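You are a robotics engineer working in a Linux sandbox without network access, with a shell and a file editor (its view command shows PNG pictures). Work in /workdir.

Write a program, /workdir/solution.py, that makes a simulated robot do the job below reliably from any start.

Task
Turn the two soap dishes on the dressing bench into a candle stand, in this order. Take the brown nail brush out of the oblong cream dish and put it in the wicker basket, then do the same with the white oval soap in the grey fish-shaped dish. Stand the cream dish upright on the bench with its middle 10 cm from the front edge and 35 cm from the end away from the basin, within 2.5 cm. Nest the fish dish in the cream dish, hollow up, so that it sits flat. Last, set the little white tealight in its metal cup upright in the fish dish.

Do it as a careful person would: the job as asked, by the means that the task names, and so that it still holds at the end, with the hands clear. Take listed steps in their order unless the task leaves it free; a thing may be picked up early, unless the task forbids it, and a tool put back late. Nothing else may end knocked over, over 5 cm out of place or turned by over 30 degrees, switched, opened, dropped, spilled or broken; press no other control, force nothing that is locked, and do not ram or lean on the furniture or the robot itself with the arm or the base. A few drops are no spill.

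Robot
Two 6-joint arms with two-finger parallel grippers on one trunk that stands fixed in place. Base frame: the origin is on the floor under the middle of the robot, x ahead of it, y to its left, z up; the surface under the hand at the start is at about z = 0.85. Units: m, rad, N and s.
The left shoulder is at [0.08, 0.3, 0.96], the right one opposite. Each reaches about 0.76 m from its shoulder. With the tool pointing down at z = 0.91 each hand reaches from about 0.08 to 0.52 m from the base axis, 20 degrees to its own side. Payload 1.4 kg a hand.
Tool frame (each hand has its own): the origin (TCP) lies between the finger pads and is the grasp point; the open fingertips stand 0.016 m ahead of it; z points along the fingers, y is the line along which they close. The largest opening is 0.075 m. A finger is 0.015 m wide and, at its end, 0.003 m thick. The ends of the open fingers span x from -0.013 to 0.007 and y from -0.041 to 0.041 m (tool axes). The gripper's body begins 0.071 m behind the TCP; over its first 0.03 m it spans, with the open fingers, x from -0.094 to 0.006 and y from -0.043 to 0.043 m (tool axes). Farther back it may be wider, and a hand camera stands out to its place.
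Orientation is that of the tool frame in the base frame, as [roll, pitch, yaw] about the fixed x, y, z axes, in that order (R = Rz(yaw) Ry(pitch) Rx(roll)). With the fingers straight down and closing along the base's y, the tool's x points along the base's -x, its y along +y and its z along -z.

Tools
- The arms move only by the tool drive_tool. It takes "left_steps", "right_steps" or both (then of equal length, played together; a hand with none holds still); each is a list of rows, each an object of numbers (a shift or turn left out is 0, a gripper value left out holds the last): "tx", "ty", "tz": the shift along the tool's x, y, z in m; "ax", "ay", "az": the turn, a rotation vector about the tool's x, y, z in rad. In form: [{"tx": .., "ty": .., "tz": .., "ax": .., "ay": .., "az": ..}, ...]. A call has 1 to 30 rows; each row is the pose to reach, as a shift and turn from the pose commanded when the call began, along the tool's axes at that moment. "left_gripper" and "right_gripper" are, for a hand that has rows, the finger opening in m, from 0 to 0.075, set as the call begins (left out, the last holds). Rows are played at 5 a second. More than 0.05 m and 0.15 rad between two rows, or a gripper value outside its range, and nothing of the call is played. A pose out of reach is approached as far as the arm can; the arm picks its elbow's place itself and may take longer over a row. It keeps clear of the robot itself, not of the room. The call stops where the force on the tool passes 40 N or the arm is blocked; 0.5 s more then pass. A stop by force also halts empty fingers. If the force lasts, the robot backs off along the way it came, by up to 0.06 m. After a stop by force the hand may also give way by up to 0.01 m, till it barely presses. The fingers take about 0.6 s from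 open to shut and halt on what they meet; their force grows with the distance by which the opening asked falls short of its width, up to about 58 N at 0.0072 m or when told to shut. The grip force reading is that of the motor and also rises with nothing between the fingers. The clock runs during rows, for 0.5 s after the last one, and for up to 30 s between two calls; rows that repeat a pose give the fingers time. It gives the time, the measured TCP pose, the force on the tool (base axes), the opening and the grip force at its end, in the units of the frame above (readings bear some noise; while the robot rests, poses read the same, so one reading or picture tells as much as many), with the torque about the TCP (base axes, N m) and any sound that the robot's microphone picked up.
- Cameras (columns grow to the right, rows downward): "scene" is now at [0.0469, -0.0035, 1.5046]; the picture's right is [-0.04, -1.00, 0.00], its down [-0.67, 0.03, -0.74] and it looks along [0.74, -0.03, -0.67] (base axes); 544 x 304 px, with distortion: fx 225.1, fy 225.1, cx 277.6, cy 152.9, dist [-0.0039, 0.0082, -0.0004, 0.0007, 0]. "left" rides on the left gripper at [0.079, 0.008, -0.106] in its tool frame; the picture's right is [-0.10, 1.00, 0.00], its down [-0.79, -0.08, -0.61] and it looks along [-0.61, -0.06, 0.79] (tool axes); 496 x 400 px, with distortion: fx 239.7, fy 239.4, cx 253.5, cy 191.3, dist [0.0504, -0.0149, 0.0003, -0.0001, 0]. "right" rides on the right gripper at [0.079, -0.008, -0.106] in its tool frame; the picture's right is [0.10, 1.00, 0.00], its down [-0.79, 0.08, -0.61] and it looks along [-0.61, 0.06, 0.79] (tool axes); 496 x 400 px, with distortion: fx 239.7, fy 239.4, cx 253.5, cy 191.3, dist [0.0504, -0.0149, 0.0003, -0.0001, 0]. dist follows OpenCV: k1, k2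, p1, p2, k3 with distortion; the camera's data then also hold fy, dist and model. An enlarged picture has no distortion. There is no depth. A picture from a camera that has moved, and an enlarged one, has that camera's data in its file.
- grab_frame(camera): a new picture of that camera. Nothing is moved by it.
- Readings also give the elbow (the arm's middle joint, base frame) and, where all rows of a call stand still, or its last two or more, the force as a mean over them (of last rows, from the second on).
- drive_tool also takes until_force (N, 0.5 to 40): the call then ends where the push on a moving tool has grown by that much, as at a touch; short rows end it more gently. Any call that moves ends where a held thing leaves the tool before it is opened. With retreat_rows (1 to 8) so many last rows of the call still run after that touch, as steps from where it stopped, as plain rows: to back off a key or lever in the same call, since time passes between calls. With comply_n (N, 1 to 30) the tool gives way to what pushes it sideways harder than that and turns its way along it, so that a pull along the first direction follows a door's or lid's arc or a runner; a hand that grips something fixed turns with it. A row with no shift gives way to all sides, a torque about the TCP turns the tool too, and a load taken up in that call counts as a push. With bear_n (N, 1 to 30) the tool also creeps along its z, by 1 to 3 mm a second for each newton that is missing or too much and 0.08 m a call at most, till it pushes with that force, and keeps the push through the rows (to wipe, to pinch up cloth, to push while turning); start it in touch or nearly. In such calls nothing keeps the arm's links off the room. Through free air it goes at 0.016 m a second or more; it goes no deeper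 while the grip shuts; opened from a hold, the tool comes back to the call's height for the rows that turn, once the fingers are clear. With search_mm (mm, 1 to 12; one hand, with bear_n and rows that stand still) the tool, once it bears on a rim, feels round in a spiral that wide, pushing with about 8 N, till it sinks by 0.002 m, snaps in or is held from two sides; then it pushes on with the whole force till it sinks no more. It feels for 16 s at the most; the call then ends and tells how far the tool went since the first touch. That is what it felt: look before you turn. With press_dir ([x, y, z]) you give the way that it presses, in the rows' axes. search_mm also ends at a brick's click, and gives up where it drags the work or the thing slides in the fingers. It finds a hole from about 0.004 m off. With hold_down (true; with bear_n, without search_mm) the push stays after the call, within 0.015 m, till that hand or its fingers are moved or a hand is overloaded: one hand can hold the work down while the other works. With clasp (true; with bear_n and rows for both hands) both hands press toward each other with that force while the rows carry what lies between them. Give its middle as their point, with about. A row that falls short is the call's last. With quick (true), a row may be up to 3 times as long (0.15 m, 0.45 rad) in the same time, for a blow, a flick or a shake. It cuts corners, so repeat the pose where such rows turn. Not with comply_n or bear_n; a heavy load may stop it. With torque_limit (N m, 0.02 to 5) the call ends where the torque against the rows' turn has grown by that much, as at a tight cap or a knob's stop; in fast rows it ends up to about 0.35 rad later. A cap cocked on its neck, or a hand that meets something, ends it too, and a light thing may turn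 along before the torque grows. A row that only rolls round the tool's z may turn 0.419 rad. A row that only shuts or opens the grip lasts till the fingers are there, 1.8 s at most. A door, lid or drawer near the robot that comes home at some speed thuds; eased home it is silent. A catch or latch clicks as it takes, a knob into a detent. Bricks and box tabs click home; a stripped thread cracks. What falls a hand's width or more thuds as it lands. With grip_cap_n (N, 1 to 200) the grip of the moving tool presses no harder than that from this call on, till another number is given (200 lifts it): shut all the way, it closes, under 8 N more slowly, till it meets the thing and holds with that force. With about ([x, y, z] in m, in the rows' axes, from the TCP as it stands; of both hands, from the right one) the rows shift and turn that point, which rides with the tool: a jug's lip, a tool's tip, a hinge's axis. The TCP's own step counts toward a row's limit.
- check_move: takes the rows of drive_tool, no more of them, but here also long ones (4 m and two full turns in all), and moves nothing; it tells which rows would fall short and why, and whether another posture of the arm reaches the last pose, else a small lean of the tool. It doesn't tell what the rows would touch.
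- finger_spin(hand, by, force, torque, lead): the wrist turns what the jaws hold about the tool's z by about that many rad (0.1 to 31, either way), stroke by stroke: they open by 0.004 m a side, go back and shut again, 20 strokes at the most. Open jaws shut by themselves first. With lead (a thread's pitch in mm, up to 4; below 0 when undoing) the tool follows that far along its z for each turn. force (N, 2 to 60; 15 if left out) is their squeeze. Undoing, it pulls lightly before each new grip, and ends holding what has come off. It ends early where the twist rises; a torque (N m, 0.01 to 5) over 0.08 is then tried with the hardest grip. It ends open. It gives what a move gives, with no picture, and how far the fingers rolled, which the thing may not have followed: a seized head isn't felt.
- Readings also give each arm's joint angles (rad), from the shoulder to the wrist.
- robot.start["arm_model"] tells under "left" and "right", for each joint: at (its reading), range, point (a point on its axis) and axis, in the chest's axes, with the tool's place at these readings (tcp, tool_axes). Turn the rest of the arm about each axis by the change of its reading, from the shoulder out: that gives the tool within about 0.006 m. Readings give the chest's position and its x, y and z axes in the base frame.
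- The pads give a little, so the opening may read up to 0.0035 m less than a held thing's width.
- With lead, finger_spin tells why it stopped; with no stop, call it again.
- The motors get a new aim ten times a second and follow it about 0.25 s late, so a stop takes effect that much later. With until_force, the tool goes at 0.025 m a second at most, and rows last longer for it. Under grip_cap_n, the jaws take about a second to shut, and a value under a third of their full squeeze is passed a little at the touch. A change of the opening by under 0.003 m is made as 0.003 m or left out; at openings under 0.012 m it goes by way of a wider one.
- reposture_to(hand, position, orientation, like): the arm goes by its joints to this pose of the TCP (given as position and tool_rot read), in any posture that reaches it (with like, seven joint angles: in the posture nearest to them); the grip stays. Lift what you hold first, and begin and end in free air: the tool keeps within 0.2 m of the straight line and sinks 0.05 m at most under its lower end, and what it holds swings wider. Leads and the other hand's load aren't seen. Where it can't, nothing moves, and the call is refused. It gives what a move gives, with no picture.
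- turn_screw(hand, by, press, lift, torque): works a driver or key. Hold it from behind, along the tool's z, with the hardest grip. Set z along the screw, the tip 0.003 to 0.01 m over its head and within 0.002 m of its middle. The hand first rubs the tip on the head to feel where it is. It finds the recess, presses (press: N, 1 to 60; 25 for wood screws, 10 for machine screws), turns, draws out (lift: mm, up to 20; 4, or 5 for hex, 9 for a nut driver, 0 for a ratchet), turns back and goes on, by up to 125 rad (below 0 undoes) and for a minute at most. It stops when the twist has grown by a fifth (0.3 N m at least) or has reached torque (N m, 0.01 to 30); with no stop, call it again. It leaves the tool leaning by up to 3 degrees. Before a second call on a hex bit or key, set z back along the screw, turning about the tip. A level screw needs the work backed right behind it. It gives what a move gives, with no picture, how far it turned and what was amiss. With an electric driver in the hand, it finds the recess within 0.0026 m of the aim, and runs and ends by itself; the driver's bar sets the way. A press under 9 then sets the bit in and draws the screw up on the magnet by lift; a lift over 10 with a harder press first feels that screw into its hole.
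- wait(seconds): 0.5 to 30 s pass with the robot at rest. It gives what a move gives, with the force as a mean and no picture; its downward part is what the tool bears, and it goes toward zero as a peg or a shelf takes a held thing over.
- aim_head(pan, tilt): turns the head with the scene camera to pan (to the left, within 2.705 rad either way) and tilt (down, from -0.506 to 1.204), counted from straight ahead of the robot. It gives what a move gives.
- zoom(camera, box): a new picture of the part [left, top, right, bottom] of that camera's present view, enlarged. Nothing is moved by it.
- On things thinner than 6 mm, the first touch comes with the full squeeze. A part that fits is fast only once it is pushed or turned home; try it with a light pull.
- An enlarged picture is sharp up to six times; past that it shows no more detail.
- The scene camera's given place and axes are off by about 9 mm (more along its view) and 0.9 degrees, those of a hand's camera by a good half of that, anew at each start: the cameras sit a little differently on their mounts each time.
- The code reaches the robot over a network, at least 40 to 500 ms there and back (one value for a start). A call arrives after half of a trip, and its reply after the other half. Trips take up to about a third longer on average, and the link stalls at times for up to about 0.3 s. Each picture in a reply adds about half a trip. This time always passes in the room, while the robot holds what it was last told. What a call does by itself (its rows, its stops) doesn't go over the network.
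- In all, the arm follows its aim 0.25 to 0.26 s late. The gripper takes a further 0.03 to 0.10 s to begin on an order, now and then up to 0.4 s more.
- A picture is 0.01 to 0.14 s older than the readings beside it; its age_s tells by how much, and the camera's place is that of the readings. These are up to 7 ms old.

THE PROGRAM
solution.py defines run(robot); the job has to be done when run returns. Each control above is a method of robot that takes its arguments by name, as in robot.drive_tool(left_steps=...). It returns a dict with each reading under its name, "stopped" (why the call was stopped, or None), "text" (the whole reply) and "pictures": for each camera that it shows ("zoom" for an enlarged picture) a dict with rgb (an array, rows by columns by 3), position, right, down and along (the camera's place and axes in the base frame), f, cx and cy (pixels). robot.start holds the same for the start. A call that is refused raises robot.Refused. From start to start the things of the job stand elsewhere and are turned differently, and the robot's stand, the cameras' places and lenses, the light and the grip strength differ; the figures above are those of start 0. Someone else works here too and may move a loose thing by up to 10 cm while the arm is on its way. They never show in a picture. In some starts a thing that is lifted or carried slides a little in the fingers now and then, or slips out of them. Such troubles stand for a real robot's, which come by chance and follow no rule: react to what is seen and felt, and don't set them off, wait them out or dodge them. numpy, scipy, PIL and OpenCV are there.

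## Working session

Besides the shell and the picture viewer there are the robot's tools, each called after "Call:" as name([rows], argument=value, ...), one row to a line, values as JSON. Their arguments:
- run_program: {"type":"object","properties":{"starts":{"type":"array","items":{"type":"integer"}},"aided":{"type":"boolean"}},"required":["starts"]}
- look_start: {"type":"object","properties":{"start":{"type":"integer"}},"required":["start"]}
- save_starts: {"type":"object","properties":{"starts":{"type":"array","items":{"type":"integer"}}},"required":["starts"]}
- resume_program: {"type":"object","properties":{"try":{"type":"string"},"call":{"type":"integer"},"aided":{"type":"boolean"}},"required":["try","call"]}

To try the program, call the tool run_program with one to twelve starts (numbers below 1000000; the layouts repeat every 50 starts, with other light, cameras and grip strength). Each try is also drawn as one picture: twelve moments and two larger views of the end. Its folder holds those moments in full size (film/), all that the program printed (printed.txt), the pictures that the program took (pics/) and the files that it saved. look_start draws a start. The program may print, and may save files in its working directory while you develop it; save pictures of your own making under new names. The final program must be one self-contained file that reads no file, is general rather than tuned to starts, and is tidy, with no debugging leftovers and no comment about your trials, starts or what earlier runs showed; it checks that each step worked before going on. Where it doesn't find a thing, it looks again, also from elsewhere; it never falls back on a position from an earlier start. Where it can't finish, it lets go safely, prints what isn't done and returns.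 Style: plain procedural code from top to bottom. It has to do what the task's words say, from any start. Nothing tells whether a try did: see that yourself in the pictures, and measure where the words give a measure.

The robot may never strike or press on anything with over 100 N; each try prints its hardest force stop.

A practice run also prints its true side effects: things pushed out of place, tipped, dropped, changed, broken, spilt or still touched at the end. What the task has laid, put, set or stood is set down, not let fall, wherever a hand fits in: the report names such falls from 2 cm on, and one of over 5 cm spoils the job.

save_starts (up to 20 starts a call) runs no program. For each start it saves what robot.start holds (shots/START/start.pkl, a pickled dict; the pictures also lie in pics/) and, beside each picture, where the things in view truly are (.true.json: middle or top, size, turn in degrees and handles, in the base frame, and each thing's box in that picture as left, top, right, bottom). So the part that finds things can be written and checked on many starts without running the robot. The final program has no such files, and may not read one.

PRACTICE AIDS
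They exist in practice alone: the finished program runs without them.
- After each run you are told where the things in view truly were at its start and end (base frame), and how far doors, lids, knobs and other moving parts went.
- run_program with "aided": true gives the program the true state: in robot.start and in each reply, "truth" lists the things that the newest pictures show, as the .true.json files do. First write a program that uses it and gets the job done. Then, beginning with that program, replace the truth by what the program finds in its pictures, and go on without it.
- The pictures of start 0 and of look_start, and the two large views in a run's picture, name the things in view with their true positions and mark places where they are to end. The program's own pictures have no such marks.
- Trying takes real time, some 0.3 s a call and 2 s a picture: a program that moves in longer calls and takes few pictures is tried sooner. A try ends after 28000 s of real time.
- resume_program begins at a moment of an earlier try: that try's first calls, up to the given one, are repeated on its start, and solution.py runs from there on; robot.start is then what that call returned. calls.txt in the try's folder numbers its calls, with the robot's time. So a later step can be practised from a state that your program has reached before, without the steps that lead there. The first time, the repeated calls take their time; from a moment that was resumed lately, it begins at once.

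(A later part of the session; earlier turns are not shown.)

```bash
cd /workdir && cat p1.py
```

```text
import collections
import functools

import cv2
import numpy as np
from scipy.spatial.transform import Rotation

BENCH_Z = 0.85

# ---------------------------------------------------------------- poses

def frame(position=(0, 0, 0), rotation=np.eye(3)):
    pose = np.eye(4)
    pose[:3, :3] = rotation
    pose[:3, 3] = position
    return pose


def turn(vector):
    return Rotation.from_rotvec(vector).as_matrix()


def standing(x, y, z, yaw):
    return frame((x, y, z), turn([0, 0, yaw]))


def yaw_of(pose):
    return np.arctan2(pose[1, 0], pose[0, 0])


def lean_of(pose):
    return np.arccos(np.clip(pose[2, 2], -1, 1))


def apply(pose, points):
    """Points (m x 3) carried by one pose or by a stack of poses."""
    return np.asarray(points) @ np.swapaxes(pose[..., :3, :3], -1, -2) + pose[..., None, :3, 3]


def nudge(pose, step):
    """The pose shifted by step[:3] and turned about its own origin by step[3:], in outer axes."""
    return frame(pose[:3, 3] + step[:3], turn(step[3:]) @ pose[:3, :3])


def step_between(a, b):
    return np.r_[b[:3, 3] - a[:3, 3], Rotation.from_matrix(b[:3, :3] @ a[:3, :3].T).as_rotvec()]


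def slopes_of(pose_at, values):
    """How a pose changes with each of the values that it depends on."""
    return np.array([step_between(pose_at(values), pose_at(values + 1e-5 * e)) for e in np.eye(len(values))]).T / 1e-5


def unit(v):
    return v / (np.linalg.norm(v, axis=-1, keepdims=True) + 1e-12)


inv = np.linalg.inv


def cheapest(cost, pool, rounds=30):
    """Refine a pool of trial rows by differential evolution. Gives the cheapest row and its cost."""
    random = np.random.default_rng(0)
    low, high = pool.min(0), pool.max(0)
    costs = np.concatenate([cost(part) for part in np.split(pool, range(500, len(pool), 500))])
    for _ in range(rounds):
        keep = np.argsort(costs)[:40]
        a, b, c = pool[random.choice(keep, (3, 160))]
        trial = np.clip(a + (b - c) * random.uniform(0, 0.9, (160, 1)) ** 2
                        + random.normal(0, 0.004, a.shape) * (high - low), low, high)
        pool, costs = np.r_[pool[keep], trial], np.r_[costs[keep], cost(trial)]
    return pool[costs.argmin()], costs.min()


def scatter(ranges, count=3000):
    low, high = np.array(ranges, float).T
    return np.random.default_rng(1).uniform(low, high, (count, len(low)))

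# ---------------------------------------------------------------- shapes
# A thing's frame has its origin under its middle, x along its length (the fish's tail at -x) and z up.

EDGE_HEIGHT = dict(cream=0.024, fish=0.029, brush=0.02, soap=0.017, tealight=0.016, basket=0.09)
SYMMETRY = dict(cream=np.pi, fish=2 * np.pi, brush=np.pi, soap=np.pi, tealight=0.0, basket=np.pi)
# From the bottom up: a later thing may lie in an earlier one and hide it.
LAYERS = ('basket', 'cream', 'fish', 'brush', 'soap', 'tealight')
# What holds other things: the height of its floor, and the half length and width within which they lie on it.
FLOORS = dict(basket=(0.008, 0.135, 0.095), cream=(0.010, 0.05, 0.035), fish=(0.004, 0.05, 0.035))
NESTED_HEIGHT = 0.015


def resample(path, count):
    """Evenly spaced points and tangents along a path."""
    path = np.asarray(path, float)
    length = np.r_[0, np.cumsum(np.linalg.norm(np.diff(path, axis=0), axis=1))]
    at = (np.arange(count) + 0.5) / count * length[-1]
    ahead, behind, points = (np.stack([np.interp(at + d, length, c) for c in path.T], 1) for d in (1e-4, -1e-4, 0))
    return points, unit(ahead - behind)


def oval(a, b, z):
    angle = np.linspace(0, 2 * np.pi, 145)
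    return np.c_[a * np.cos(angle), b * np.sin(angle), np.full(145, z)]


def oblong(a, b, radius, z):
    angle = (np.arange(4)[:, None] + np.linspace(0, 1, 10)).ravel() * np.pi / 2
    middle = np.repeat([[1, 1], [-1, 1], [-1, -1], [1, -1]], 10, 0) * [a - radius, b - radius]
    path = np.c_[middle + radius * np.c_[np.cos(angle), np.sin(angle)], np.full(40, z)]
    return np.r_[path, path[:1]]


@functools.lru_cache(None)
def body_parts(kind):
    """Points on the convex parts of a thing's outside, in its own frame."""
    parts = dict(brush=[[oblong(0.048, 0.023, 0.004, 0), oblong(0.047, 0.018, 0.004, 0.027)]],
                 soap=[[oval(0.032 * np.sin(a), 0.023 * np.sin(a), 0.0165 * (1 - np.cos(a))) for a in (0.4, 1, 1.57, 2.3)]],
                 cream=[[oblong(0.055, 0.038, 0.02, 0), oblong(0.0625, 0.045, 0.025, 0.024)]],
                 fish=[[oval(0.038, 0.027, 0), oval(0.067, 0.0445, 0.029)], [oblong(0.012, 0.024, 0.004, 0.022) - [0.078, 0, 0]]],
                 tealight=[[oval(0.019, 0.019, 0), oval(0.019, 0.019, 0.017)]],
                 basket=[[oblong(0.148, 0.105, 0.033, 0.095)]])[kind]
    return [np.concatenate([resample(ring, 12 if kind in ('soap', 'tealight') else 24)[0] for ring in part]) for part in parts]


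def body_points(kind):
    return np.concatenate(body_parts(kind))


def silhouette(points, eye):
    """The outline of a convex cloud of points, anticlockwise as seen from the eye."""
    toward = unit(eye - points.mean(0))
    across = unit(np.cross([0.01, 1, 0.02], toward))
    flat = (points - eye) @ np.c_[across, np.cross(toward, across)] / ((eye - points) @ toward)[:, None]
    hull = cv2.convexHull(flat.astype(np.float32) * 1000, returnPoints=False).ravel()
    return points[np.r_[hull, hull[0]]]


def egg_silhouette(eye):
    radii = np.array([0.0325, 0.0238, 0.0175])
    middle = np.array([0, 0, 0.017])
    away = (eye - middle) / radii
    far = np.linalg.norm(away)
    toward = away / far
    across = unit(np.cross([0.01, 1, 0.02], toward))
    ring = oval(1, 1, 0)[:, :2] @ np.array([across, np.cross(toward, across)])
    return middle + radii * (toward / far + np.sqrt(1 - 1 / far ** 2) * ring)


def outline(kind, eye):
    """Edges of a thing in its own frame: points, tangents, and two ways in which (brightness, warmth, greenness)
    may change when crossing each edge outward, scaled so that a clear edge gives about 1 a pixel.
    A thick lip shows its edge a little farther out or lower where it faces the eye."""
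    if kind == 'cream':
        edges = [(oblong(0.0623, 0.0449, 0.0254, 0.024), 72, [(-30, 0, 0)], (0.0004, 0)),
                 (oblong(0.0593, 0.0419, 0.0224, 0.024), 72, [(30, 0, 0)], (-0.0004, 0))]
    elif kind == 'fish':
        side = np.array([[-0.069, 0.0126, 0.0239], [-0.086, 0.0247, 0.0239]])
        notch = np.array([[-0.0894, 0.019, 0.0239], [-0.0847, 0, 0.0239], [-0.0894, -0.019, 0.0239]])
        bowl = np.r_[oval(0.0667, 0.0445, 0.0295), oval(0.068, 0.0465, 0.0282), oval(0.0648, 0.0445, 0.022),
                     oval(0.06, 0.0412, 0.012), oval(0.054, 0.0338, 0.004)]
        near = np.arctan2(eye[1] * 0.045, eye[0] * 0.068) + np.linspace(-1.2, 1.2, 30)
        edges = [(silhouette(bowl, eye), 90, [(50, 0, -100), (-30, 0, 0)], (0, 0)),
                 (np.c_[0.0653 * np.cos(near), 0.044 * np.sin(near), np.full(30, 0.0307)], 36, [(50, 0, -100)], (0, 0))]
        edges += [(path, count, [(10, -40, 200)], (0, -0.0023))
                  for path, count in ((side, 9), (notch, 14), (side[::-1] * [1, -1, 1], 9))]
    elif kind == 'brush':
        block = np.r_[oblong(0.047, 0.0178, 0.004, 0.0254), oblong(0.047, 0.0178, 0.004, 0.0128)]
        edges = [(silhouette(block, eye), 72, [(0, -40, 0)], (0, 0))]
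    elif kind == 'soap':
        edges = [(egg_silhouette(eye), 56, [(-30, 0, 0)], (0, 0))]
    elif kind == 'tealight':
        edges = [(oval(0.0182, 0.0182, 0.0163), 40, [(-20, 80, 0)], (0, 0.0006))]
    elif kind == 'basket':
        body = np.r_[oblong(0.148, 0.1052, 0.033, 0.093), oblong(0.143, 0.1002, 0.028, 0.1006),
                     oblong(0.1323, 0.0924, 0.0235, 0.0067)]
        edges = [(silhouette(body, eye), 160, [(0, -12, -25)], (0, 0))]
    elif kind == 'bench':
        edges = [([[0, 0, -0.003], [0, -0.8, -0.003]], 120, [(-40, 0, 0)], (0, 0))]
    else:
        finger = np.array([[-0.0352, 0.0375, -0.025], [-0.0086, 0.0375, 0.0135], [0.0047, 0.0375, 0.016],
                           [0.0047, 0.0404, 0.016], [0.006, 0.0442, -0.012], [0.007, 0.0506, -0.03]])
        edges = [(path[i:i + 2], count, [(10, 0, 0)], (0, 0))
                 for path in (finger[::-1], finger * [1, -1, 1]) for i, count in enumerate((12, 8, 3, 8, 12))]
    parts = []
    for path, count, changes, (out, up) in edges:
        points, tangents = resample(path, count)
        outward = np.cross(tangents, [0, 0, 1])
        facing = np.tanh(3 * np.sum(outward * unit(eye - points), 1))[:, None]
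        parts.append((points + facing * (out * outward + [0, 0, up]), tangents,
                      np.tile(changes[0] + changes[-1], (count, 1))))
    return [np.concatenate(column) for column in zip(*parts)]

# ---------------------------------------------------------------- pictures

FINE = (3, 2, 1.5, 0.9)


def make_view(picture):
    """A distortion-free picture as maps of log brightness, warmth and greenness, with its camera."""
    rgb = picture['rgb']
    f, cx, cy = picture['f'], picture['cx'], picture['cy']
    if 'dist' in picture:
        lens = np.array([[f, 0, cx], [0, picture['fy'], cy], [0, 0, 1]])
        rgb = cv2.undistort(rgb, lens, np.array(picture['dist']), None, np.array([[f, 0, cx], [0, f, cy], [0, 0, 1]]))
    red, green, blue = np.moveaxis(np.log(cv2.GaussianBlur(rgb.astype(np.float32), (0, 0), 0.6) + 8), -1, 0)
    maps = np.dstack([(red + green + blue) / 3, red - blue, green - (red + blue) / 2])
    maps[..., 1:] = cv2.GaussianBlur(maps[..., 1:], (0, 0), 0.8)
    light = maps[..., 0] > np.percentile(maps[..., 0], 50)
    maps -= np.median(maps[light], 0)
    glare = np.clip((np.median(rgb[light], 0).max() - 215) / 30, 0, 1)
    soft = cv2.blur(maps, (5, 5))
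    hand = cv2.morphologyEx(((soft[..., 0] < -0.75) & (soft[..., 1] < 0.13)).astype(np.uint8), cv2.MORPH_OPEN,
                            np.ones((3, 3), np.uint8))
    count, label, stats, _ = cv2.connectedComponentsWithStats(hand)
    hand = (hand > 0) & (stats[label, cv2.CC_STAT_AREA] > 1500)
    free = 1 - cv2.dilate((hand | (rgb.max(2) == 0)).astype(np.uint8), np.ones((11, 11), np.uint8))
    u, _, vt = np.linalg.svd(np.c_[picture['right'], picture['down'], picture['along']])
    return dict(rgb=rgb, maps=maps, glare=glare, free=free.astype(np.float32), f=f, centre=np.array([cx, cy]),
                pose=frame(picture['position'], u @ vt))


def project(view, points, pose=None):
    local = apply(inv(view['pose'] if pose is None else pose), points)
    return view['centre'] + view['f'] * local[..., :2] / np.maximum(local[..., 2:], 1e-3)


def sample(image, pixels):
    pixels = np.clip(pixels, -100, 5000).astype(np.float32)
    flat = pixels.reshape(-1, pixels.shape[-2] if pixels.ndim > 2 else 1, 2)
    values = cv2.remap(image, flat, None, cv2.INTER_LINEAR)
    return values.reshape(pixels.shape[:-1] + image.shape[2:])


def blanked(view, things):
    """The view without the parts that the given things, as (kind, pose), cover."""
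    free = view['free'].copy()
    for kind, pose in things:
        for part in body_parts(kind):
            if apply(inv(view['pose']) @ pose, part)[:, 2].min() > 0.01:
                hull = cv2.convexHull(np.int32(np.clip(project(view, apply(pose, part)), -2000, 2000)))
                cv2.fillConvexPoly(free, hull, 0)
                cv2.polylines(free, [hull], True, 0, 5)
    return dict(view, free=free)


def find_edges(view, kind, pose, reach):
    """For each point of a thing's outline, the edges that the picture shows across it within reach pixels."""
    camera = view['pose']
    points, tangents, change = outline(kind, apply(inv(pose), [camera[:3, 3]])[0])
    points, tangents = apply(pose, points), tangents @ pose[:3, :3].T
    pixels = project(view, points, camera)
    along = unit(project(view, points + 1e-4 * tangents, camera) - pixels)
    normal = np.c_[-along[:, 1], along[:, 0]]
    offsets = np.arange(-reach - 1.5, reach + 1.6, 0.5)
    line = pixels[:, None] + offsets[:, None] * normal[:, None]
    profile = sum(sample(view['maps'], line + k * along[:, None]) for k in (-1.3, 0, 1.3)) / 3
    slope = np.einsum('njc,nkc->njk', profile[:, 3:] - profile[:, :-3], change.reshape(-1, 2, 3)).max(2) / 1.5
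    before, here, after = slope[:, :-2], slope[:, 1:-1], slope[:, 2:]
    peak = (here > before) & (here >= after) & (here > 0)
    where = offsets[1:-4] + 0.75 + 0.25 * np.where(peak, (after - before) / (2 * here - before - after + 1e-9), 0)
    free = sample(view['free'], line[:, 2:-3]) > 0.99
    strength = np.where(peak & free, here ** 2 / (here ** 2 + 0.25), 0)
    local = apply(inv(camera), points)
    seen = free[:, free.shape[1] // 2] & (local[:, 2] > 0.03)
    pull = view['f'] / local[:, 2:] * np.c_[normal, -np.sum(normal * local[:, :2], 1) / local[:, 2]]
    return dict(points=points, pull=pull @ camera[:3, :3].T, where=where, strength=strength * seen[:, None],
                seen=seen, pixels=pixels, normal=normal)


def edges_of_all(view, kinds, poses, reach):
    """The edges at each thing's outline, but for what lies on it. The first pose is the camera's."""
    view, things = dict(view, pose=poses[0]), list(zip(kinds, poses[1:]))
    return [find_edges(blanked(view, [thing for thing in things if kind in LAYERS[:3] and thing[0] in LAYERS[LAYERS.index(kind) + 1:]]),
                       kind, pose, reach) for kind, pose in things]


def match_of(edges):
    """How well an outline lies on edges (0 to 1), and what share of it is in view."""
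    hits = (edges['strength'] * np.exp(-edges['where'] ** 2 / 2.0)).max(1)
    return hits.sum() / max(edges['seen'].sum(), 0.3 * len(hits)), edges['seen'].mean()


def fit(view, things, camera_spread=None, start=None, widths=(6, 3, 1.5, 0.9)):
    """Move things, and the camera if its covariance is given, till their outlines lie on the picture's edges.
    things: list of (kind, expected pose, six standard deviations). Gives the poses, camera first,
    each thing's match and the camera's remaining covariance."""
    expected = [view['pose']] + [pose for _, pose, _ in things]
    slack = np.concatenate([np.zeros(6)] + [s for _, _, s in things])
    prior = np.diag(1 / np.maximum(slack, 1e-6) ** 2)
    if camera_spread is not None:
        prior[:6, :6] = inv(camera_spread + 1e-12 * np.eye(6))
    kinds, poses = [kind for kind, _, _ in things], list(expected if start is None else start)
    for width in widths:
        rows, wheres, strengths = [], [], []
        for i, edges in enumerate(edges_of_all(view, kinds, poses, np.ceil(2.5 * width)), 1):
            row = np.zeros((len(edges['pull']), len(slack)))
            for k, sign in ((0, -1), (i, 1)):
                arm = edges['points'] - poses[k][:3, 3]
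                row[:, 6 * k:6 * k + 6] = sign * np.c_[edges['pull'], np.cross(arm, edges['pull'])]
            rows.append(row * edges['seen'][:, None])
            wheres.append(edges['where'])
            strengths.append(edges['strength'])
        rows, where, strength = np.concatenate(rows), np.concatenate(wheres), np.concatenate(strengths)
        drift = np.concatenate([step_between(a, b) for a, b in zip(expected, poses)])
        step = np.zeros(len(slack))
        for _ in range(8):
            weight = strength ** 2 * np.exp(-(where - (rows @ step)[:, None]) ** 2 / (2 * width ** 2))
            weight /= (weight.sum(1, keepdims=True) + 0.15) * (1.5 + width ** 2)
            normal = rows.T @ (rows * weight.sum(1)[:, None]) + prior
            step = np.linalg.solve(normal, rows.T @ (weight * where).sum(1) - prior @ drift)
        poses = [nudge(pose, step[6 * k:6 * k + 6]) for k, pose in enumerate(poses)]
    return poses, [match_of(edges) for edges in edges_of_all(view, kinds, poses, 3)], inv(normal)[:6, :6]


def plan_view(view, low, high, z, pitch):
    """The picture laid flat on the plane at height z: maps and visibility over a grid of x and y."""
    xs, ys = np.arange(low[0], high[0], pitch), np.arange(low[1], high[1], pitch)
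    grid = np.dstack(np.meshgrid(xs, ys, [z], indexing='ij'))
    pixels = project(view, grid)
    return xs, ys, sample(view['maps'], pixels), sample(view['free'], pixels) > 0.99


def has_colour(view, kind, pose):
    """Whether the picture has the thing's own brightness, warmth and greenness where it would be.
    An overexposed picture tells colours less well."""
    patches = dict(
        cream=[(oblong(0.056, 0.039, 0.02, 0.022), (-1.0, -0.02, 0.012), (0.1, 0.16, 0.06))],
        fish=[(oval(0.058, 0.038, 0.025), (-1.0, -0.06, 0.002), (0.15, 0.1, 0.02)),
              (oval(0.004, 0.008, 0.026) + [-0.078, 0, 0], (-0.9, 0.0, -0.04), (0.1, 0.16, -0.004))],
        brush=[(oblong(0.035, 0.01, 0.005, 0.026), (-1.3, 0.12, 0.01), (-0.1, 0.3, 0.048)),
               (oblong(0.06, 0.034, 0.01, 0.02), (-1.2, -0.1, -0.1), (0.4, 0.2, 0.045))],
        soap=[(oval(0.015, 0.01, 0.025), (-0.25, -0.1, -0.014), (0.6, 0.03, 0.006))],
        tealight=[(oval(0.011, 0.011, 0.016), (-0.35, -0.2, -0.025), (0.6, -0.05, -0.002))],
        basket=[(oblong(0.14, 0.098, 0.03, 0.095), (-1.2, 0.25, 0.03), (0.1, 0.7, 0.12))])[kind]
    for path, low, high in patches:
        pixels = project(view, apply(pose, resample(path, 40)[0]))
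        free = sample(view['free'], pixels) > 0.99
        if free.sum() > 5:
            colour = np.median(sample(view['maps'], pixels[free]), 0)
            if (np.maximum(low - colour, colour - high) > view['glare'] * np.array([0.1, 0.07, 0.04])).any():
                return False
    return True


def edge_finder(maps, free):
    """Gives a function that maps where a picture has an edge of a given direction and change of colour."""
    slopes = np.gradient(cv2.GaussianBlur(maps, (0, 0), 0.8), axis=(0, 1))
    not_wicker = cv2.blur(maps[..., 1], (7, 7)) < 0.27

    @functools.lru_cache(None)
    def response(sector, changes, wicker, width):
        found = []
        for change in {changes[:3], changes[3:]}:
            first, second = (slope @ np.float32(change) for slope in slopes)
            across = np.maximum(first * np.cos(sector * np.pi / 8) + second * np.sin(sector * np.pi / 8), 0)
            strength = free * (wicker | not_wicker) * across ** 4 / (first ** 2 + second ** 2 + 0.1) ** 2
            found.append(cv2.blur(cv2.dilate(np.float32(strength), np.ones((3, 3), np.uint8)), (width, width)))
        return np.max(found, 0)
    return response


def sectors_of(normals):
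    return np.round(np.arctan2(normals[:, 1], normals[:, 0]) / np.pi * 8).astype(int) % 16


def search(view, kind, foot, low, high, keep=4):
    """Look for a thing standing at height foot anywhere in a rectangle. Gives the best match and its pose."""
    pitch, margin = (0.004, 60) if kind == 'basket' else (0.0015, 70)
    z = foot + EDGE_HEIGHT[kind]
    xs, ys, maps, free = plan_view(view, np.array(low) - margin * pitch, np.array(high) + margin * pitch, z, pitch)
    response = edge_finder(maps, cv2.erode(free.astype(np.uint8), np.ones((5, 5), np.uint8)))
    eye, middle = view['pose'][:3, 3], (np.array(low) + high) / 2
    rows, columns = len(xs) - 2 * margin, len(ys) - 2 * margin
    best, best_yaw = np.full((rows, columns), -1.0), np.zeros((rows, columns))
    for yaw in np.arange(0, SYMMETRY[kind] + 0.01, np.radians(7.5)):
        pose = standing(*middle, foot, yaw)
        points, tangents, changes = (part[::2] for part in outline(kind, apply(inv(pose), [eye])[0]))
        rays = [apply(pose, points + k * tangents) - eye for k in (0, 1e-4)]
        flat, ahead = (eye[:2] + ray[:, :2] * (z - eye[2]) / ray[:, 2:] for ray in rays)
        cells = np.clip(np.round((flat - middle) / pitch).astype(int) + margin, 0, 2 * margin)
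        total = sum(response(sector, tuple(change), kind == 'basket', 3)[i:i + rows, j:j + columns]
                    for (i, j), sector, change in zip(cells, (sectors_of(ahead - flat) - 4) % 16, changes))
        best_yaw[total > best] = yaw
        best = np.maximum(best, total)
    found = []
    for _ in range(keep):
        i, j = np.unravel_index(best.argmax(), best.shape)
        guess = standing(xs[i + margin], ys[j + margin], foot, best_yaw[i, j])
        best[max(i - 6, 0):i + 7, max(j - 6, 0):j + 7] = -1
        slack = sliding(kind, 0.02) + [0, 0, 0.007, 0, 0, 0]
        poses, [(match, seen)], _ = fit(view, [(kind, guess, slack)], widths=(4, 2.5, 1.5, 0.9))
        found.append((match * min(1, seen / 0.8) * has_colour(view, kind, poses[1]), poses[1]))
    return max(found, key=lambda hit: hit[0])


def sliding(kind, distance):
    """The slack of a thing that stands upright and may lie that far from where it is expected."""
    return np.array([distance, distance, 0, 0, 0, 10 * distance if SYMMETRY[kind] else 0])


def likeliest_camera(view, things, spread):
    """The camera's pose, within its spread, from which the things' outlines meet the most edges."""
    response = edge_finder(view['maps'], view['free'])
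    height, width = view['free'].shape
    points, keys = [], []
    for kind, pose, _ in things:
        edges = find_edges(view, kind, pose, 1)
        changes = outline(kind, apply(inv(pose), [view['pose'][:3, 3]])[0])[2]
        near = (np.abs(edges['pixels'] - view['centre']) < (0.6 * width, 0.6 * height)).all(1)
        points += list(edges['points'][near][::2])
        keys += [(sector, tuple(change), kind == 'basket', 5) for sector, change
                 in zip(sectors_of(edges['normal'][near, ::-1])[::2], changes[near][::2])]
    if not points:
        return view['pose']
    root = np.linalg.cholesky(spread)

    def cost(draws):
        steps = draws @ root.T
        local = (np.array(points) - view['pose'][:3, 3] - steps[:, None, :3]) @ turn(steps[:, 3:]) @ view['pose'][:3, :3]
        pixels = view['centre'] + view['f'] * local[..., :2] / np.maximum(local[..., 2:], 0.01)
        columns, rows = np.clip(np.round(pixels), 0, (width - 1, height - 1)).astype(int).T
        return 0.4 * np.sum(draws ** 2, 1) - sum(response(*key)[row, column] for key, row, column in zip(keys, rows, columns))
    return nudge(view['pose'], root @ cheapest(cost, np.random.default_rng(2).normal(0, 1.1, (10000, 6)))[0])


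def locate(view, kind, pose, slack, pivot):
    """The pose of a thing that may have shifted, and turned about a pivot, by the six standard deviations; and its match."""
    swing = np.block([[np.eye(3), np.cross(view['pose'][:3, 3] - pivot, np.eye(3))], [np.zeros((3, 3)), np.eye(3)]]) * slack
    things, found = [(kind, pose, np.zeros(6))], []
    starts = [nudge(view['pose'], swing @ draw) for draw in np.random.default_rng(3).normal(0, 0.4, (8, 6))]
    for start in [view['pose'], likeliest_camera(view, things, swing @ swing.T)] + starts:
        poses, [(match, _)], _ = fit(view, things, swing @ swing.T, [start, pose], FINE)
        surprise = np.sum(np.linalg.solve(swing, step_between(view['pose'], poses[0])) ** 2)
        found.append((match - 0.006 * surprise, match, view['pose'] @ inv(poses[0]) @ pose))
    return max(found, key=lambda hit: hit[0])[:0:-1]


def locate_by_wick(view, pose, down):
    """The pose of a tealight that may have slid downward, from the thin dark line of its wick."""
    dark = cv2.morphologyEx(view['maps'][..., 0].copy(), cv2.MORPH_BLACKHAT, np.ones((7, 7), np.uint8))
    draws = np.random.default_rng(4).normal(0, 1, (20000, 4))
    shifts = 0.0012 * draws[:, :3] + 0.005 * draws[:, 3:] * down
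    pixels = project(view, apply(pose, [[0, 0, 0.0175]]) + shifts)
    weights = np.exp(sample(cv2.GaussianBlur(dark, (0, 0), 1.5), pixels) / 0.015)
    return nudge(pose, np.r_[weights @ shifts / weights.sum(), 0, 0, 0])


def straight_steps(slope, stations, middle, slants):
    """For each row of a slope map, the step that shows along most of a straight line through it, and the line's slant."""
    steps = []
    for slant in slants:
        cuts = np.array([np.roll(slope[:, j], -int(round(slant * (j - middle)))) for j in stations])
        count = np.isfinite(cuts).sum(0)
        typical = np.take_along_axis(np.sort(cuts, 0), (0.3 * count).astype(int)[None], 0)[0]
        steps.append(np.where(count > 0.5 * len(stations), typical, 0))
    step = np.max(steps, 0)
    return step * (step == cv2.dilate(step, np.ones((15, 1)))[:, 0]), slants[np.argmax(steps, 0)]


def find_bench_corner(view, beyond):
    """The corner of the bench top between its front edge and the end away from the basin,
    as a frame with x pointing to the back. The end lies at a y over beyond. None if either edge does not show."""
    pitch = 0.001
    xs, ys, maps, free = plan_view(view, (0.15, -0.2), (0.95, 0.65), BENCH_Z - 0.002, pitch)
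    light = np.where(free, cv2.GaussianBlur(maps[..., 0], (0, 0), 1.2), np.nan)
    step, slant = straight_steps(np.gradient(light, axis=0), range(0, 500, 4), 250, np.arange(-0.1, 0.1, 0.004))
    fronts = np.flatnonzero((step > 0.012) & (xs < 0.6))
    if not len(fronts):
        return None
    i = fronts[-1]
    yaw = -np.arctan(slant[i])
    light[cv2.dilate(maps[..., 1], np.ones((9, 9))) > 0.2] = np.nan
    step, _ = straight_steps(-np.gradient(light, axis=1).T, range(i + 15, min(i + 380, len(xs)), 3), i,
                             np.tan(yaw) + np.arange(-0.032, 0.033, 0.004))
    ends = np.flatnonzero((step > 0.007) & (ys > beyond))
    if not len(ends):
        return None
    return standing(xs[i] + slant[i] * (ys[ends[0]] - ys[250]), ys[ends[0]] + 0.004, BENCH_Z, yaw)
```

```bash
cd /workdir && cat p2.py p3.py
```

```text
# ---------------------------------------------------------------- the arms

SHOULDER = np.array([0.06, 0.3, 0.96])
UPPER_ARM, FOREARM, ELBOW_BEND = 0.264, np.hypot(0.06, 0.245), np.arctan2(0.06, 0.245)
JOINT_POINTS = np.array([[0, 0, 0], [0.02, 0, 0], [0.02, 0, 0.264], [-0.04, 0, 0.509], [-0.04, 0, 0.5829], [-0.04, 0, 0.5829]])
JOINT_LOW = np.array([-2.5, -1.5, 0.5, -1.52, 0.08, -2.03])
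JOINT_HIGH = np.array([2.5, 2.0, 3.0, 1.52, 3.06, 2.03])
HEAD = np.array([0.04, 0.0, 1.49])
FULL_OPENING = 0.075
MOST_LAG = 0.045
FIRST_DOUBT = np.diag(np.repeat([0.03, 0.03, 0.012, 0.016, 0.005], 3) ** 2)


def tool_pose(position, heading, tilt, roll=0.0):
    """A tool that points down, leaned by tilt toward heading, and rolled about its fingers. Takes arrays too."""
    angles = np.stack(np.broadcast_arrays(heading, np.pi - tilt, roll), -1)
    pose = np.tile(np.eye(4), angles.shape[:-1] + (1, 1))
    pose[..., :3, :3] = Rotation.from_euler('ZYZ', angles).as_matrix()
    pose[..., :3, 3] = position
    return pose


def forward(side, joints):
    axes = np.array([[0, 0, -side], [0, 1, 0], [0, 1, 0], [0, 1, 0], [-side, 0, 0], [0, 0, -side]])
    pose = frame(SHOULDER * [1, side, 1])
    for point, rotation in zip(JOINT_POINTS, turn(axes * (joints - [0, 0, 0, 0, np.pi / 2, 0])[:, None])):
        pose = pose @ frame(point - rotation @ point, rotation)
    return pose @ frame((0.004, 0, 0.7493))


def backward(side, pose):
    """Joint angles for one pose or a stack of them, and by how much each lies within the arm's stretch."""
    axes = pose[..., :3, :3]
    wrist = pose[..., :3, 3] - 0.044 * axes[..., 0] - 0.1664 * axes[..., 2] - SHOULDER * [1, side, 1]
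    heading = np.arctan2(wrist[..., 1], wrist[..., 0])
    cos, sin = np.cos(heading)[..., None], np.sin(heading)[..., None]
    ahead, aside = cos * axes[..., 0, :] + sin * axes[..., 1, :], cos * axes[..., 1, :] - sin * axes[..., 0, :]
    pitch = np.arctan2(ahead[..., 2], axes[..., 2, 2]) % (2 * np.pi)
    out = np.hypot(wrist[..., 0], wrist[..., 1]) - 0.02 - 0.0739 * np.sin(pitch)
    up = wrist[..., 2] - 0.0739 * np.cos(pitch)
    span = np.hypot(out, up)
    bend = np.arccos(np.clip((span ** 2 - UPPER_ARM ** 2 - FOREARM ** 2) / (2 * UPPER_ARM * FOREARM), -1, 1))
    shoulder = np.arctan2(out, up) - np.arctan2(FOREARM * np.sin(bend), UPPER_ARM + FOREARM * np.cos(bend))
    joints = np.stack([-side * heading, shoulder, bend + ELBOW_BEND, pitch - shoulder - bend - ELBOW_BEND,
                       np.pi / 2 + side * np.arcsin(np.clip(aside[..., 2], -1, 1)),
                       -side * np.arctan2(aside[..., 0], aside[..., 1])], -1)
    return joints, UPPER_ARM + FOREARM - span


def new_arm(name, reading):
    """An arm's state. Its error holds what the hand camera has shown to be wrong with the readings: six joint
    offsets, a shift and turn of the arm against the head camera's picture of the room, and a shift of the tool."""
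    arm = dict(name=name, side=1 if name == 'left' else -1, error=np.zeros(15), spread=FIRST_DOUBT, held=None)
    take_reading(arm, reading)
    arm['aim'] = joints_now(arm)
    arm['mount'] = arm['given mount'] = inv(arm['read']) @ make_view(reading['pictures'][name])['pose']
    return arm


def take_reading(arm, reading):
    name = arm['name']
    arm['read'] = frame(reading[name + '_position'], Rotation.from_euler('xyz', reading[name + '_tool_rot']).as_matrix())
    arm['opening'] = reading[name + '_grip_width']


def room_shift(error):
    return nudge(frame(HEAD), error[6:12]) @ frame(-HEAD)


def true_pose(arm, joints, error=None):
    error = arm['error'] if error is None else error
    return room_shift(error) @ forward(arm['side'], joints + error[:6]) @ frame(error[12:])


def joints_now(arm):
    return backward(arm['side'], arm['read'])[0]


def where(arm):
    return true_pose(arm, joints_now(arm))


def joints_for(arm, pose):
    """The joint readings that put the tool truly at these poses, and the reach to spare (below 0: out of reach)."""
    joints, spare = backward(arm['side'], inv(room_shift(arm['error'])) @ pose @ frame(-arm['error'][12:]))
    joints = joints - arm['error'][:6]
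    room = np.minimum(joints - JOINT_LOW, JOINT_HIGH - joints)
    room[..., 2] = np.where(spare > 0.001, room[..., 2] * 0.7, spare * 10 - 0.1)
    return joints, room.min(-1) * 0.1


def raised(arm, pose, rise):
    """Joint readings for a pose lifted by rise, and leaned outward no more than the arm's reach needs."""
    outward = unit(pose[:2, 3] - SHOULDER[:2] * [1, arm['side']])
    poses = np.tile(nudge(pose, [0, 0, rise, 0, 0, 0]), (70, 1, 1))
    poses[:, :3, :3] = turn(np.arange(70)[:, None] * 0.01 * [outward[1], -outward[0], 0]) @ pose[:3, :3]
    joints, spare = joints_for(arm, poses)
    return np.clip(joints[np.minimum(spare, 0.001).argmax()], JOINT_LOW, JOINT_HIGH)


def drive(robot, arm, aims, **options):
    """Play aims for the joints, one a row. Gives False where the robot stopped short."""
    aims = np.clip(aims, JOINT_LOW - 0.035, JOINT_HIGH + 0.035)
    for part in np.split(aims, range(30, len(aims), 30)):
        rows = []
        for aim in part:
            relative = inv(forward(arm['side'], arm['aim'])) @ forward(arm['side'], aim)
            rows.append(dict(zip(('tx', 'ty', 'tz', 'ax', 'ay', 'az'), map(float, step_between(np.eye(4), relative)))))
        try:
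            reply = robot.drive_tool(**{arm['name'] + '_steps': rows}, **options)
        except robot.Refused:
            return False
        take_reading(arm, reply)
        if reply['stopped'] or 'out of reach' in reply['text']:
            arm['aim'] = joints_now(arm)
            return False
        arm['aim'] = part[-1]
    return True


def follow(robot, arm, path, speed=0.15, keep_lag=False, **options):
    """Move smoothly through closely spaced joint readings, easing in and out.
    With keep_lag the aim stays as far ahead of the joints as friction and load have it now."""
    path = np.array([joints_now(arm)] + list(path))
    poses = [forward(arm['side'], joints) for joints in path]
    steps = np.array([step_between(a, b) for a, b in zip(poses, poses[1:])])
    rows = np.maximum(np.linalg.norm(steps[:, :3], axis=1) / (0.2 * speed), np.linalg.norm(steps[:, 3:], axis=1) / 0.11)
    rows = np.r_[0, np.cumsum(rows + 1e-6)]
    shares = np.linspace(0, 1, int(1.2 * rows[-1]) + 3)[1:]
    shares = np.r_[shares - 0.2 * np.sin(2 * np.pi * shares) / (2 * np.pi), 1, 1]
    lag = np.clip(arm['aim'] - path[0], -MOST_LAG, MOST_LAG)
    aims = np.stack([np.interp(shares * rows[-1], rows, joint) for joint in path.T], 1)
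    return drive(robot, arm, aims + np.outer(1 - shares * (not keep_lag), lag), **options)


def glide(robot, arm, pose, speed=0.04, **options):
    """A short, straight move to a true pose."""
    start = where(arm)
    step = step_between(start, pose)
    shares = np.linspace(0, 1, 3 + int(np.abs(step / np.repeat([0.015, 0.1], 3)).max()))[1:]
    return follow(robot, arm, [raised(arm, nudge(start, share * step), 0) for share in shares], speed, True, **options)


def corrected_aim(arm, pose):
    """The joints' aim with most of what the tool misses a pose by added. Turns that would nearly cancel out
    are left out, since one sticking joint would throw the tool far off."""
    joints, scale = joints_now(arm), np.repeat([0.001, 0.015], 3)
    slopes = slopes_of(lambda angles: true_pose(arm, angles), joints) / scale[:, None]
    step = np.linalg.solve(slopes.T @ slopes + np.eye(6) / 0.012 ** 2, slopes.T @ (step_between(where(arm), pose) / scale))
    return joints + np.clip(arm['aim'] - joints + step, -MOST_LAG, MOST_LAG)


def settle(robot, arm, pose):
    """Make up for the joints' friction till the tool is at a pose."""
    for _ in range(4):
        if np.linalg.norm(step_between(where(arm), pose)[:3] * [1, 1, 0.7]) < 0.0018:
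            break
        if not drive(robot, arm, [corrected_aim(arm, pose)] * 3):
            return False
    return True


def dab(robot, arm, pose):
    """Go up a little and come down again, aiming at a pose. The same way down leaves the same lag in the joints."""
    up = raised(arm, where(arm), 0.014) - joints_now(arm)
    aims = corrected_aim(arm, pose) + np.outer([0.7, 1, 1, 0.8, 0.57, 0.36, 0.14, 0, 0, 0], up)
    return drive(robot, arm, np.r_[[arm['aim'] + 0.35 * up], aims])


def sidle(robot, arm, point, direction, distance):
    """Move a point that rides with the tool by a distance along a direction. Only the arm's upright joint turns:
    it has the least friction, and leaves the height alone."""
    start, point = point @ direction, apply(inv(where(arm)), [point])
    slope = (apply(true_pose(arm, joints_now(arm) + [1e-4, 0, 0, 0, 0, 0]), point)[0] @ direction - start) / 1e-4
    aim = joints_now(arm)
    for _ in range(6):
        miss = start + distance - apply(where(arm), point)[0] @ direction
        if abs(miss) < 0.00015:
            break
        aim[0] += np.clip(miss / slope, -0.005, 0.005)
        if not drive(robot, arm, [aim] * 2):
            return False
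    return True


def set_fingers(robot, arm, opening, squeeze=200):
    return drive(robot, arm, [arm['aim']] * 3, grip_cap_n=squeeze, **{arm['name'] + '_gripper': float(opening)})

# ---------------------------------------------------------------- keeping clear

# Things as obstacles: offset along x, half length, half width and corner radius of the top, its height,
# half the wall's thickness, and the slope of the wall's inner side (None for a solid thing).
SOLIDS = dict(basket=[(0, 0.143, 0.100, 0.028, 0.096, 0.005, 0.17)],
              cream=[(0, 0.061, 0.0435, 0.024, 0.0225, 0.0015, 0.4)],
              fish=[(0, 0.064, 0.043, 0.043, 0.0275, 0.0015, 0.6), (-0.077, 0.013, 0.024, 0.005, 0.026, 0, None)],
              brush=[(0, 0.048, 0.021, 0.004, 0.027, 0, None)],
              soap=[(0, 0.032, 0.023, 0.023, 0.033, 0, None)],
              tealight=[(0, 0.019, 0.019, 0.019, 0.017, 0, None)],
              warmer=[(0, 0.3, 0.3, 0.01, 0.4, 0, None)])
MIDDLE_HEIGHT = dict(brush=0.0135, soap=0.0165, cream=0.012, fish=0.015, tealight=0.008)


def dotted(paths, spacing=0.012):
    dots = []
    for path in map(np.array, paths):
        for a, b in zip(path, path[1:]):
            dots += list(np.linspace(a, b, 2 + int(np.linalg.norm(b - a) / spacing)))
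    return np.unique(np.round(dots, 4), axis=0)


def hand_points(opening):
    """Points along the edges of the fingers, the gripper's body, its camera and the wrist, in the tool frame."""
    depth, thickness = (0.016, 0, -0.026, -0.05, -0.066), np.array([0.003, 0.007, 0.017, 0.027, 0.027])
    paths = [np.c_[edge, side * (opening / 2 + thickness), depth] for side in (-1, 1)
             for edge in ((0.005, 0.006, 0.007, 0.007, 0.007), (-0.006, -0.02, -0.036, -0.088, -0.094))]
    paths += [[(0.007, -0.045, z), (0.007, 0.045, z), (-0.094, 0.045, z), (-0.094, -0.045, z), (0.007, -0.045, z)]
              for z in (-0.072,)]
    paths += [[(0.03 * np.cos(a) - 0.044, 0.03 * np.sin(a), z) for z in (-0.1, -0.17)] for a in (-1, 0, 1, np.pi)]
    paths += [[(-0.01, 0, -0.106), (0.07, 0, -0.104)]]
    paths += [[(x, -0.018, z), (x, 0.018, z)] for x, z in ((0.07, -0.106), (0.09, -0.099), (0.1, -0.122))]
    return dotted(paths)


def moving_points(arm):
    points = hand_points(arm['opening'])
    return np.r_[points, apply(arm['held'][1], body_points(arm['held'][0]))] if arm['held'] else points


def gaps(world, points, without=()):
    """For each obstacle, how near it the nearest point of each cloud comes (below 0: inside). Floors don't count."""
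    places = dict(world, warmer=world['bench'] @ frame((0.29, 0.37, 0)))
    found = []
    for kind in SOLIDS:
        if kind not in places or kind in without:
            continue
        x, y, z = np.moveaxis(apply(inv(places[kind]).astype(np.float32), np.float32(points)), -1, 0)
        for offset, length, width, radius, height, wall, slope in SOLIDS[kind]:
            u, v, up = np.abs(x - offset) - length + radius, np.abs(y) - width + radius, z - height
            out = np.sqrt(np.maximum(u, 0) ** 2 + np.maximum(v, 0) ** 2) + np.minimum(np.maximum(u, v), 0) - radius
            if slope is None:
                inside = np.maximum(up, out)
            else:
                inside = np.where(out * np.sin(slope) + up * np.cos(slope) < 0,
                                  up * np.sin(slope) - out * np.cos(slope), np.sqrt(out ** 2 + up ** 2))
            found.append(np.where(out < 0, inside, np.sqrt(out ** 2 + np.maximum(up, 0) ** 2)).min(-1) - wall)
    return np.array(found)


def dread(gap, scale):
    """A cost that is 1 at a gap of zero, fades as the gap grows and climbs steeply below zero."""
    return np.exp(-np.maximum(gap, 0) / scale) + 3 * np.maximum(-gap, 0) / scale


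def pose_cost(arm, world, poses, points, without=(), scale=0.007):
    """How unwelcome tool poses are: near the arm's limits or its full stretch, or with the given points near an obstacle."""
    joints, spare = joints_for(arm, poses)
    cost = 0.6 * dread(spare, 0.005) + 0.4 * np.exp(-np.maximum(joints[:, 2] - JOINT_LOW[2], 0) / 0.25)
    cost += 0.5 * np.exp(-np.maximum(joints_for(arm, frame((0, 0, 0.02)) @ poses)[1], 0) / 0.008)
    near = cost < 2.9
    clouds = apply(poses[near], points)
    cost[near] += dread(gaps(world, clouds, without), scale).sum(0) + dread(clouds[..., 2].min(-1) - BENCH_Z, scale / 3)
    return np.where(near, cost, cost + 50)

# ---------------------------------------------------------------- ways through the air

def room_along(arm, world, path, points):
    clouds = apply(np.array([true_pose(arm, joints) for joints in path]), points)
    return min(gaps(world, clouds).min(), clouds[..., 2].min() - BENCH_Z)


def route(arm, world, start, end):
    """Joint readings for the lowest way that goes straight up, across with room to spare, and straight down."""
    points, ways = moving_points(arm), []
    for level in min(start[2, 3], end[2, 3]) + np.arange(0, 0.2, 0.012):
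        rises = [max(level - pose[2, 3], 0) for pose in (start, end)]
        across = np.linspace(raised(arm, start, rises[0]), raised(arm, end, rises[1]), 24)
        ways.append((room_along(arm, world, across, points), rises, across))
        if ways[-1][0] > 0.028:
            break
    _, rises, across = max(ways, key=lambda way: way[0] - 0.03 * max(way[1]))
    up, down = ([raised(arm, pose, height) for height in np.arange(0, rise, 0.012)] for pose, rise in zip((start, end), rises))
    return up[1:] + list(across), down[::-1]


def travel(robot, arm, world, pose):
    across, down = route(arm, world, where(arm), pose)
    return follow(robot, arm, across) and (not down or follow(robot, arm, down, 0.1))

# ---------------------------------------------------------------- choosing grasps and places

# For each thing: the fingers' opening on the way in, its width between them, and how hard to squeeze it.
GRIPS = dict(brush=(0.062, 0.0356, 30), soap=(0.058, 0.045, 40), cream=(0.026, 0.003, 40), fish=(0.026, 0.003, 40),
             tealight=(0.066, 0.038, 10))
# Where a dish's long side is pinched: the middle of its rim (y, z), and the slope of its wall.
RIMS = dict(cream=(0.0434, 0.024, 0.31), fish=(0.043, 0.029, 0.35))


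def grasps_of(kind, choices):
    """Tool poses in the thing's frame. A choice holds the heading, the tilt and a shift along the thing
    (for a dish, its sign tells which side is pinched)."""
    heading, tilt, shift = choices[:, :3].T
    if SYMMETRY[kind]:
        heading = np.where(np.cos(heading) > 0, 0, np.pi)
    if kind in RIMS:
        y, z, slope = RIMS[kind]
        side = np.sign(shift)[:, None]
        poses = tool_pose(side * [0, y, 0] + [0, 0, z], heading, tilt)
        poses[:, :3, :3] = turn(side * [-slope, 0, 0]) @ poses[:, :3, :3]
        return poses @ frame((0.002, 0, -0.004))
    height, reach, back = dict(brush=(0.02, 0.012, 0.002), soap=(0.0155, 0, 0.0055), tealight=(0.013, 0, 0.002))[kind]
    return tool_pose(np.outer(shift, [reach, 0, 0]) + [0, 0, height], heading, tilt) @ frame((back, 0, -0.008))


def place_ranges(goal):
    if goal[0] == 'basket':
        return [(-0.12, 0.12), (-0.08, 0.08), (0.002, 0.03), (-1.3, 1.3), (0, 1.25), (-2.0, 2.0)]
    return [(-np.pi, np.pi)]


def places_of(arm, world, kind, goal, in_hand, choices):
    """Tool poses that put a held thing at its goal, and what each costs. In the basket a choice holds the spot,
    the gap under the thing and the tool's angles; elsewhere the thing's turn about the vertical."""
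    hand, support, seat = hand_points(GRIPS[kind][1] + 0.014), goal[0], world[goal[0]] @ goal[1]
    if support == 'basket':
        poses = tool_pose(np.zeros(3), *choices[:, 3:].T)
        things = poses @ in_hand
        middles = apply(things, [[0, 0, MIDDLE_HEIGHT[kind]]])[:, 0]
        lowest = np.minimum(apply(things, body_points(kind))[..., 2].min(1), apply(poses, hand)[..., 2].min(1) - 0.003)
        poses[:, :3, 3] = apply(seat, choices[:, :3]) - np.c_[middles[:, :2], lowest]
        fall = choices[:, 2] + middles[:, 2] - lowest - MIDDLE_HEIGHT[kind]
        cost = 0.35 * (fall / 0.015) ** 2 + 10 * np.maximum(np.abs(choices[:, :2]) - [0.1, 0.06], 0).sum(1)
    else:
        angle, cost = choices[:, 0], np.zeros(len(choices))
        if kind in RIMS:
            angle = np.round(angle / np.pi) * np.pi + 0.25 * np.sin(2 * angle) * (support == 'bench')
            cost = 3 * np.sin(angle) ** 2
        things = np.tile(seat, (len(choices), 1, 1))
        things[:, :3, :3] = things[:, :3, :3] @ turn(np.outer(angle, [0, 0, 1]))
        poses = things @ inv(in_hand)
    passed = (kind,) if support in ('basket', 'bench') else (kind, 'cream', 'fish')
    cost += dread(gaps(world, apply(poses @ in_hand, body_points(kind)), passed), 0.007).sum(0)
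    return poses, cost + pose_cost(arm, world, poses, hand, [kind]) + 0.2 * (1 + poses[:, 2, 2])


def choose_grasp(arm, world, kind, goal):
    """The grasp, in the thing's frame, that suits both picking it up and putting it at its goal; and its cost."""
    hand = hand_points(GRIPS[kind][0])

    def cost(choices):
        grasps = grasps_of(kind, choices)
        total = pose_cost(arm, world, world[kind] @ grasps, hand, [kind]) + 0.3 * choices[:, 1] ** 2
        total += 0.05 * choices[:, 2] ** 2 * (kind == 'brush')
        fair = total < 20
        total[fair] += places_of(arm, world, kind, goal, inv(grasps[fair]), choices[fair, 3:])[1]
        return np.where(fair, total, total + 200)
    choice, least = cheapest(cost, scatter([(-np.pi, np.pi), (-0.5, 1.1), (-1, 1)] + place_ranges(goal), 12000), 60)
    return grasps_of(kind, choice[None])[0], least


def choose_place(arm, world, goal):
    """Where the held thing is to lie, in the frame of its support; and the cost."""
    kind, in_hand = arm['held']
    choice, least = cheapest(lambda choices: places_of(arm, world, kind, goal, in_hand, choices)[1],
                             scatter(place_ranges(goal), 8000 if goal[0] == 'basket' else 400), 50)
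    return inv(world[goal[0]]) @ places_of(arm, world, kind, goal, in_hand, choice[None])[0][0] @ in_hand, least


def viewpoint(arm, world, targets, near):
    """A tool pose close to another, from which the hand's camera has a good look at some points."""
    near_joints = joints_for(arm, near)[0]
    points, view = moving_points(arm), arm['view']
    free = cv2.blur(np.pad(view['free'][12:-12, 12:-12], 12), (15, 15))

    def cost(choices):
        poses = np.tile(near, (len(choices), 1, 1))
        poses[:, :3, 3] += choices[:, :3]
        poses[:, :3, :3] = turn(choices[:, 3:]) @ near[:3, :3]
        cameras = poses @ arm['mount']
        sight = cameras[:, :3, 3] - targets.mean(0)
        total = 3 * (1 - sample(free, project(view, targets, cameras)).mean(1)) + 2 * (1 - unit(sight)[:, 2])
        total += 0.5 * np.sum((joints_for(arm, poses)[0] - near_joints) ** 2, 1) + 5 * np.linalg.norm(choices[:, :3], axis=1)
        return total + 2 * pose_cost(arm, world, poses, np.r_[points, points[points[:, 2] > -0.01] + [0, 0, 0.015]], (), 0.012)
    choice, _ = cheapest(cost, scatter([(-0.1, 0.1), (-0.1, 0.1), (0.035, 0.12), (-0.6, 0.6), (-0.6, 0.6), (-0.5, 0.5)], 2000), 20)
    return nudge(near, choice)
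```

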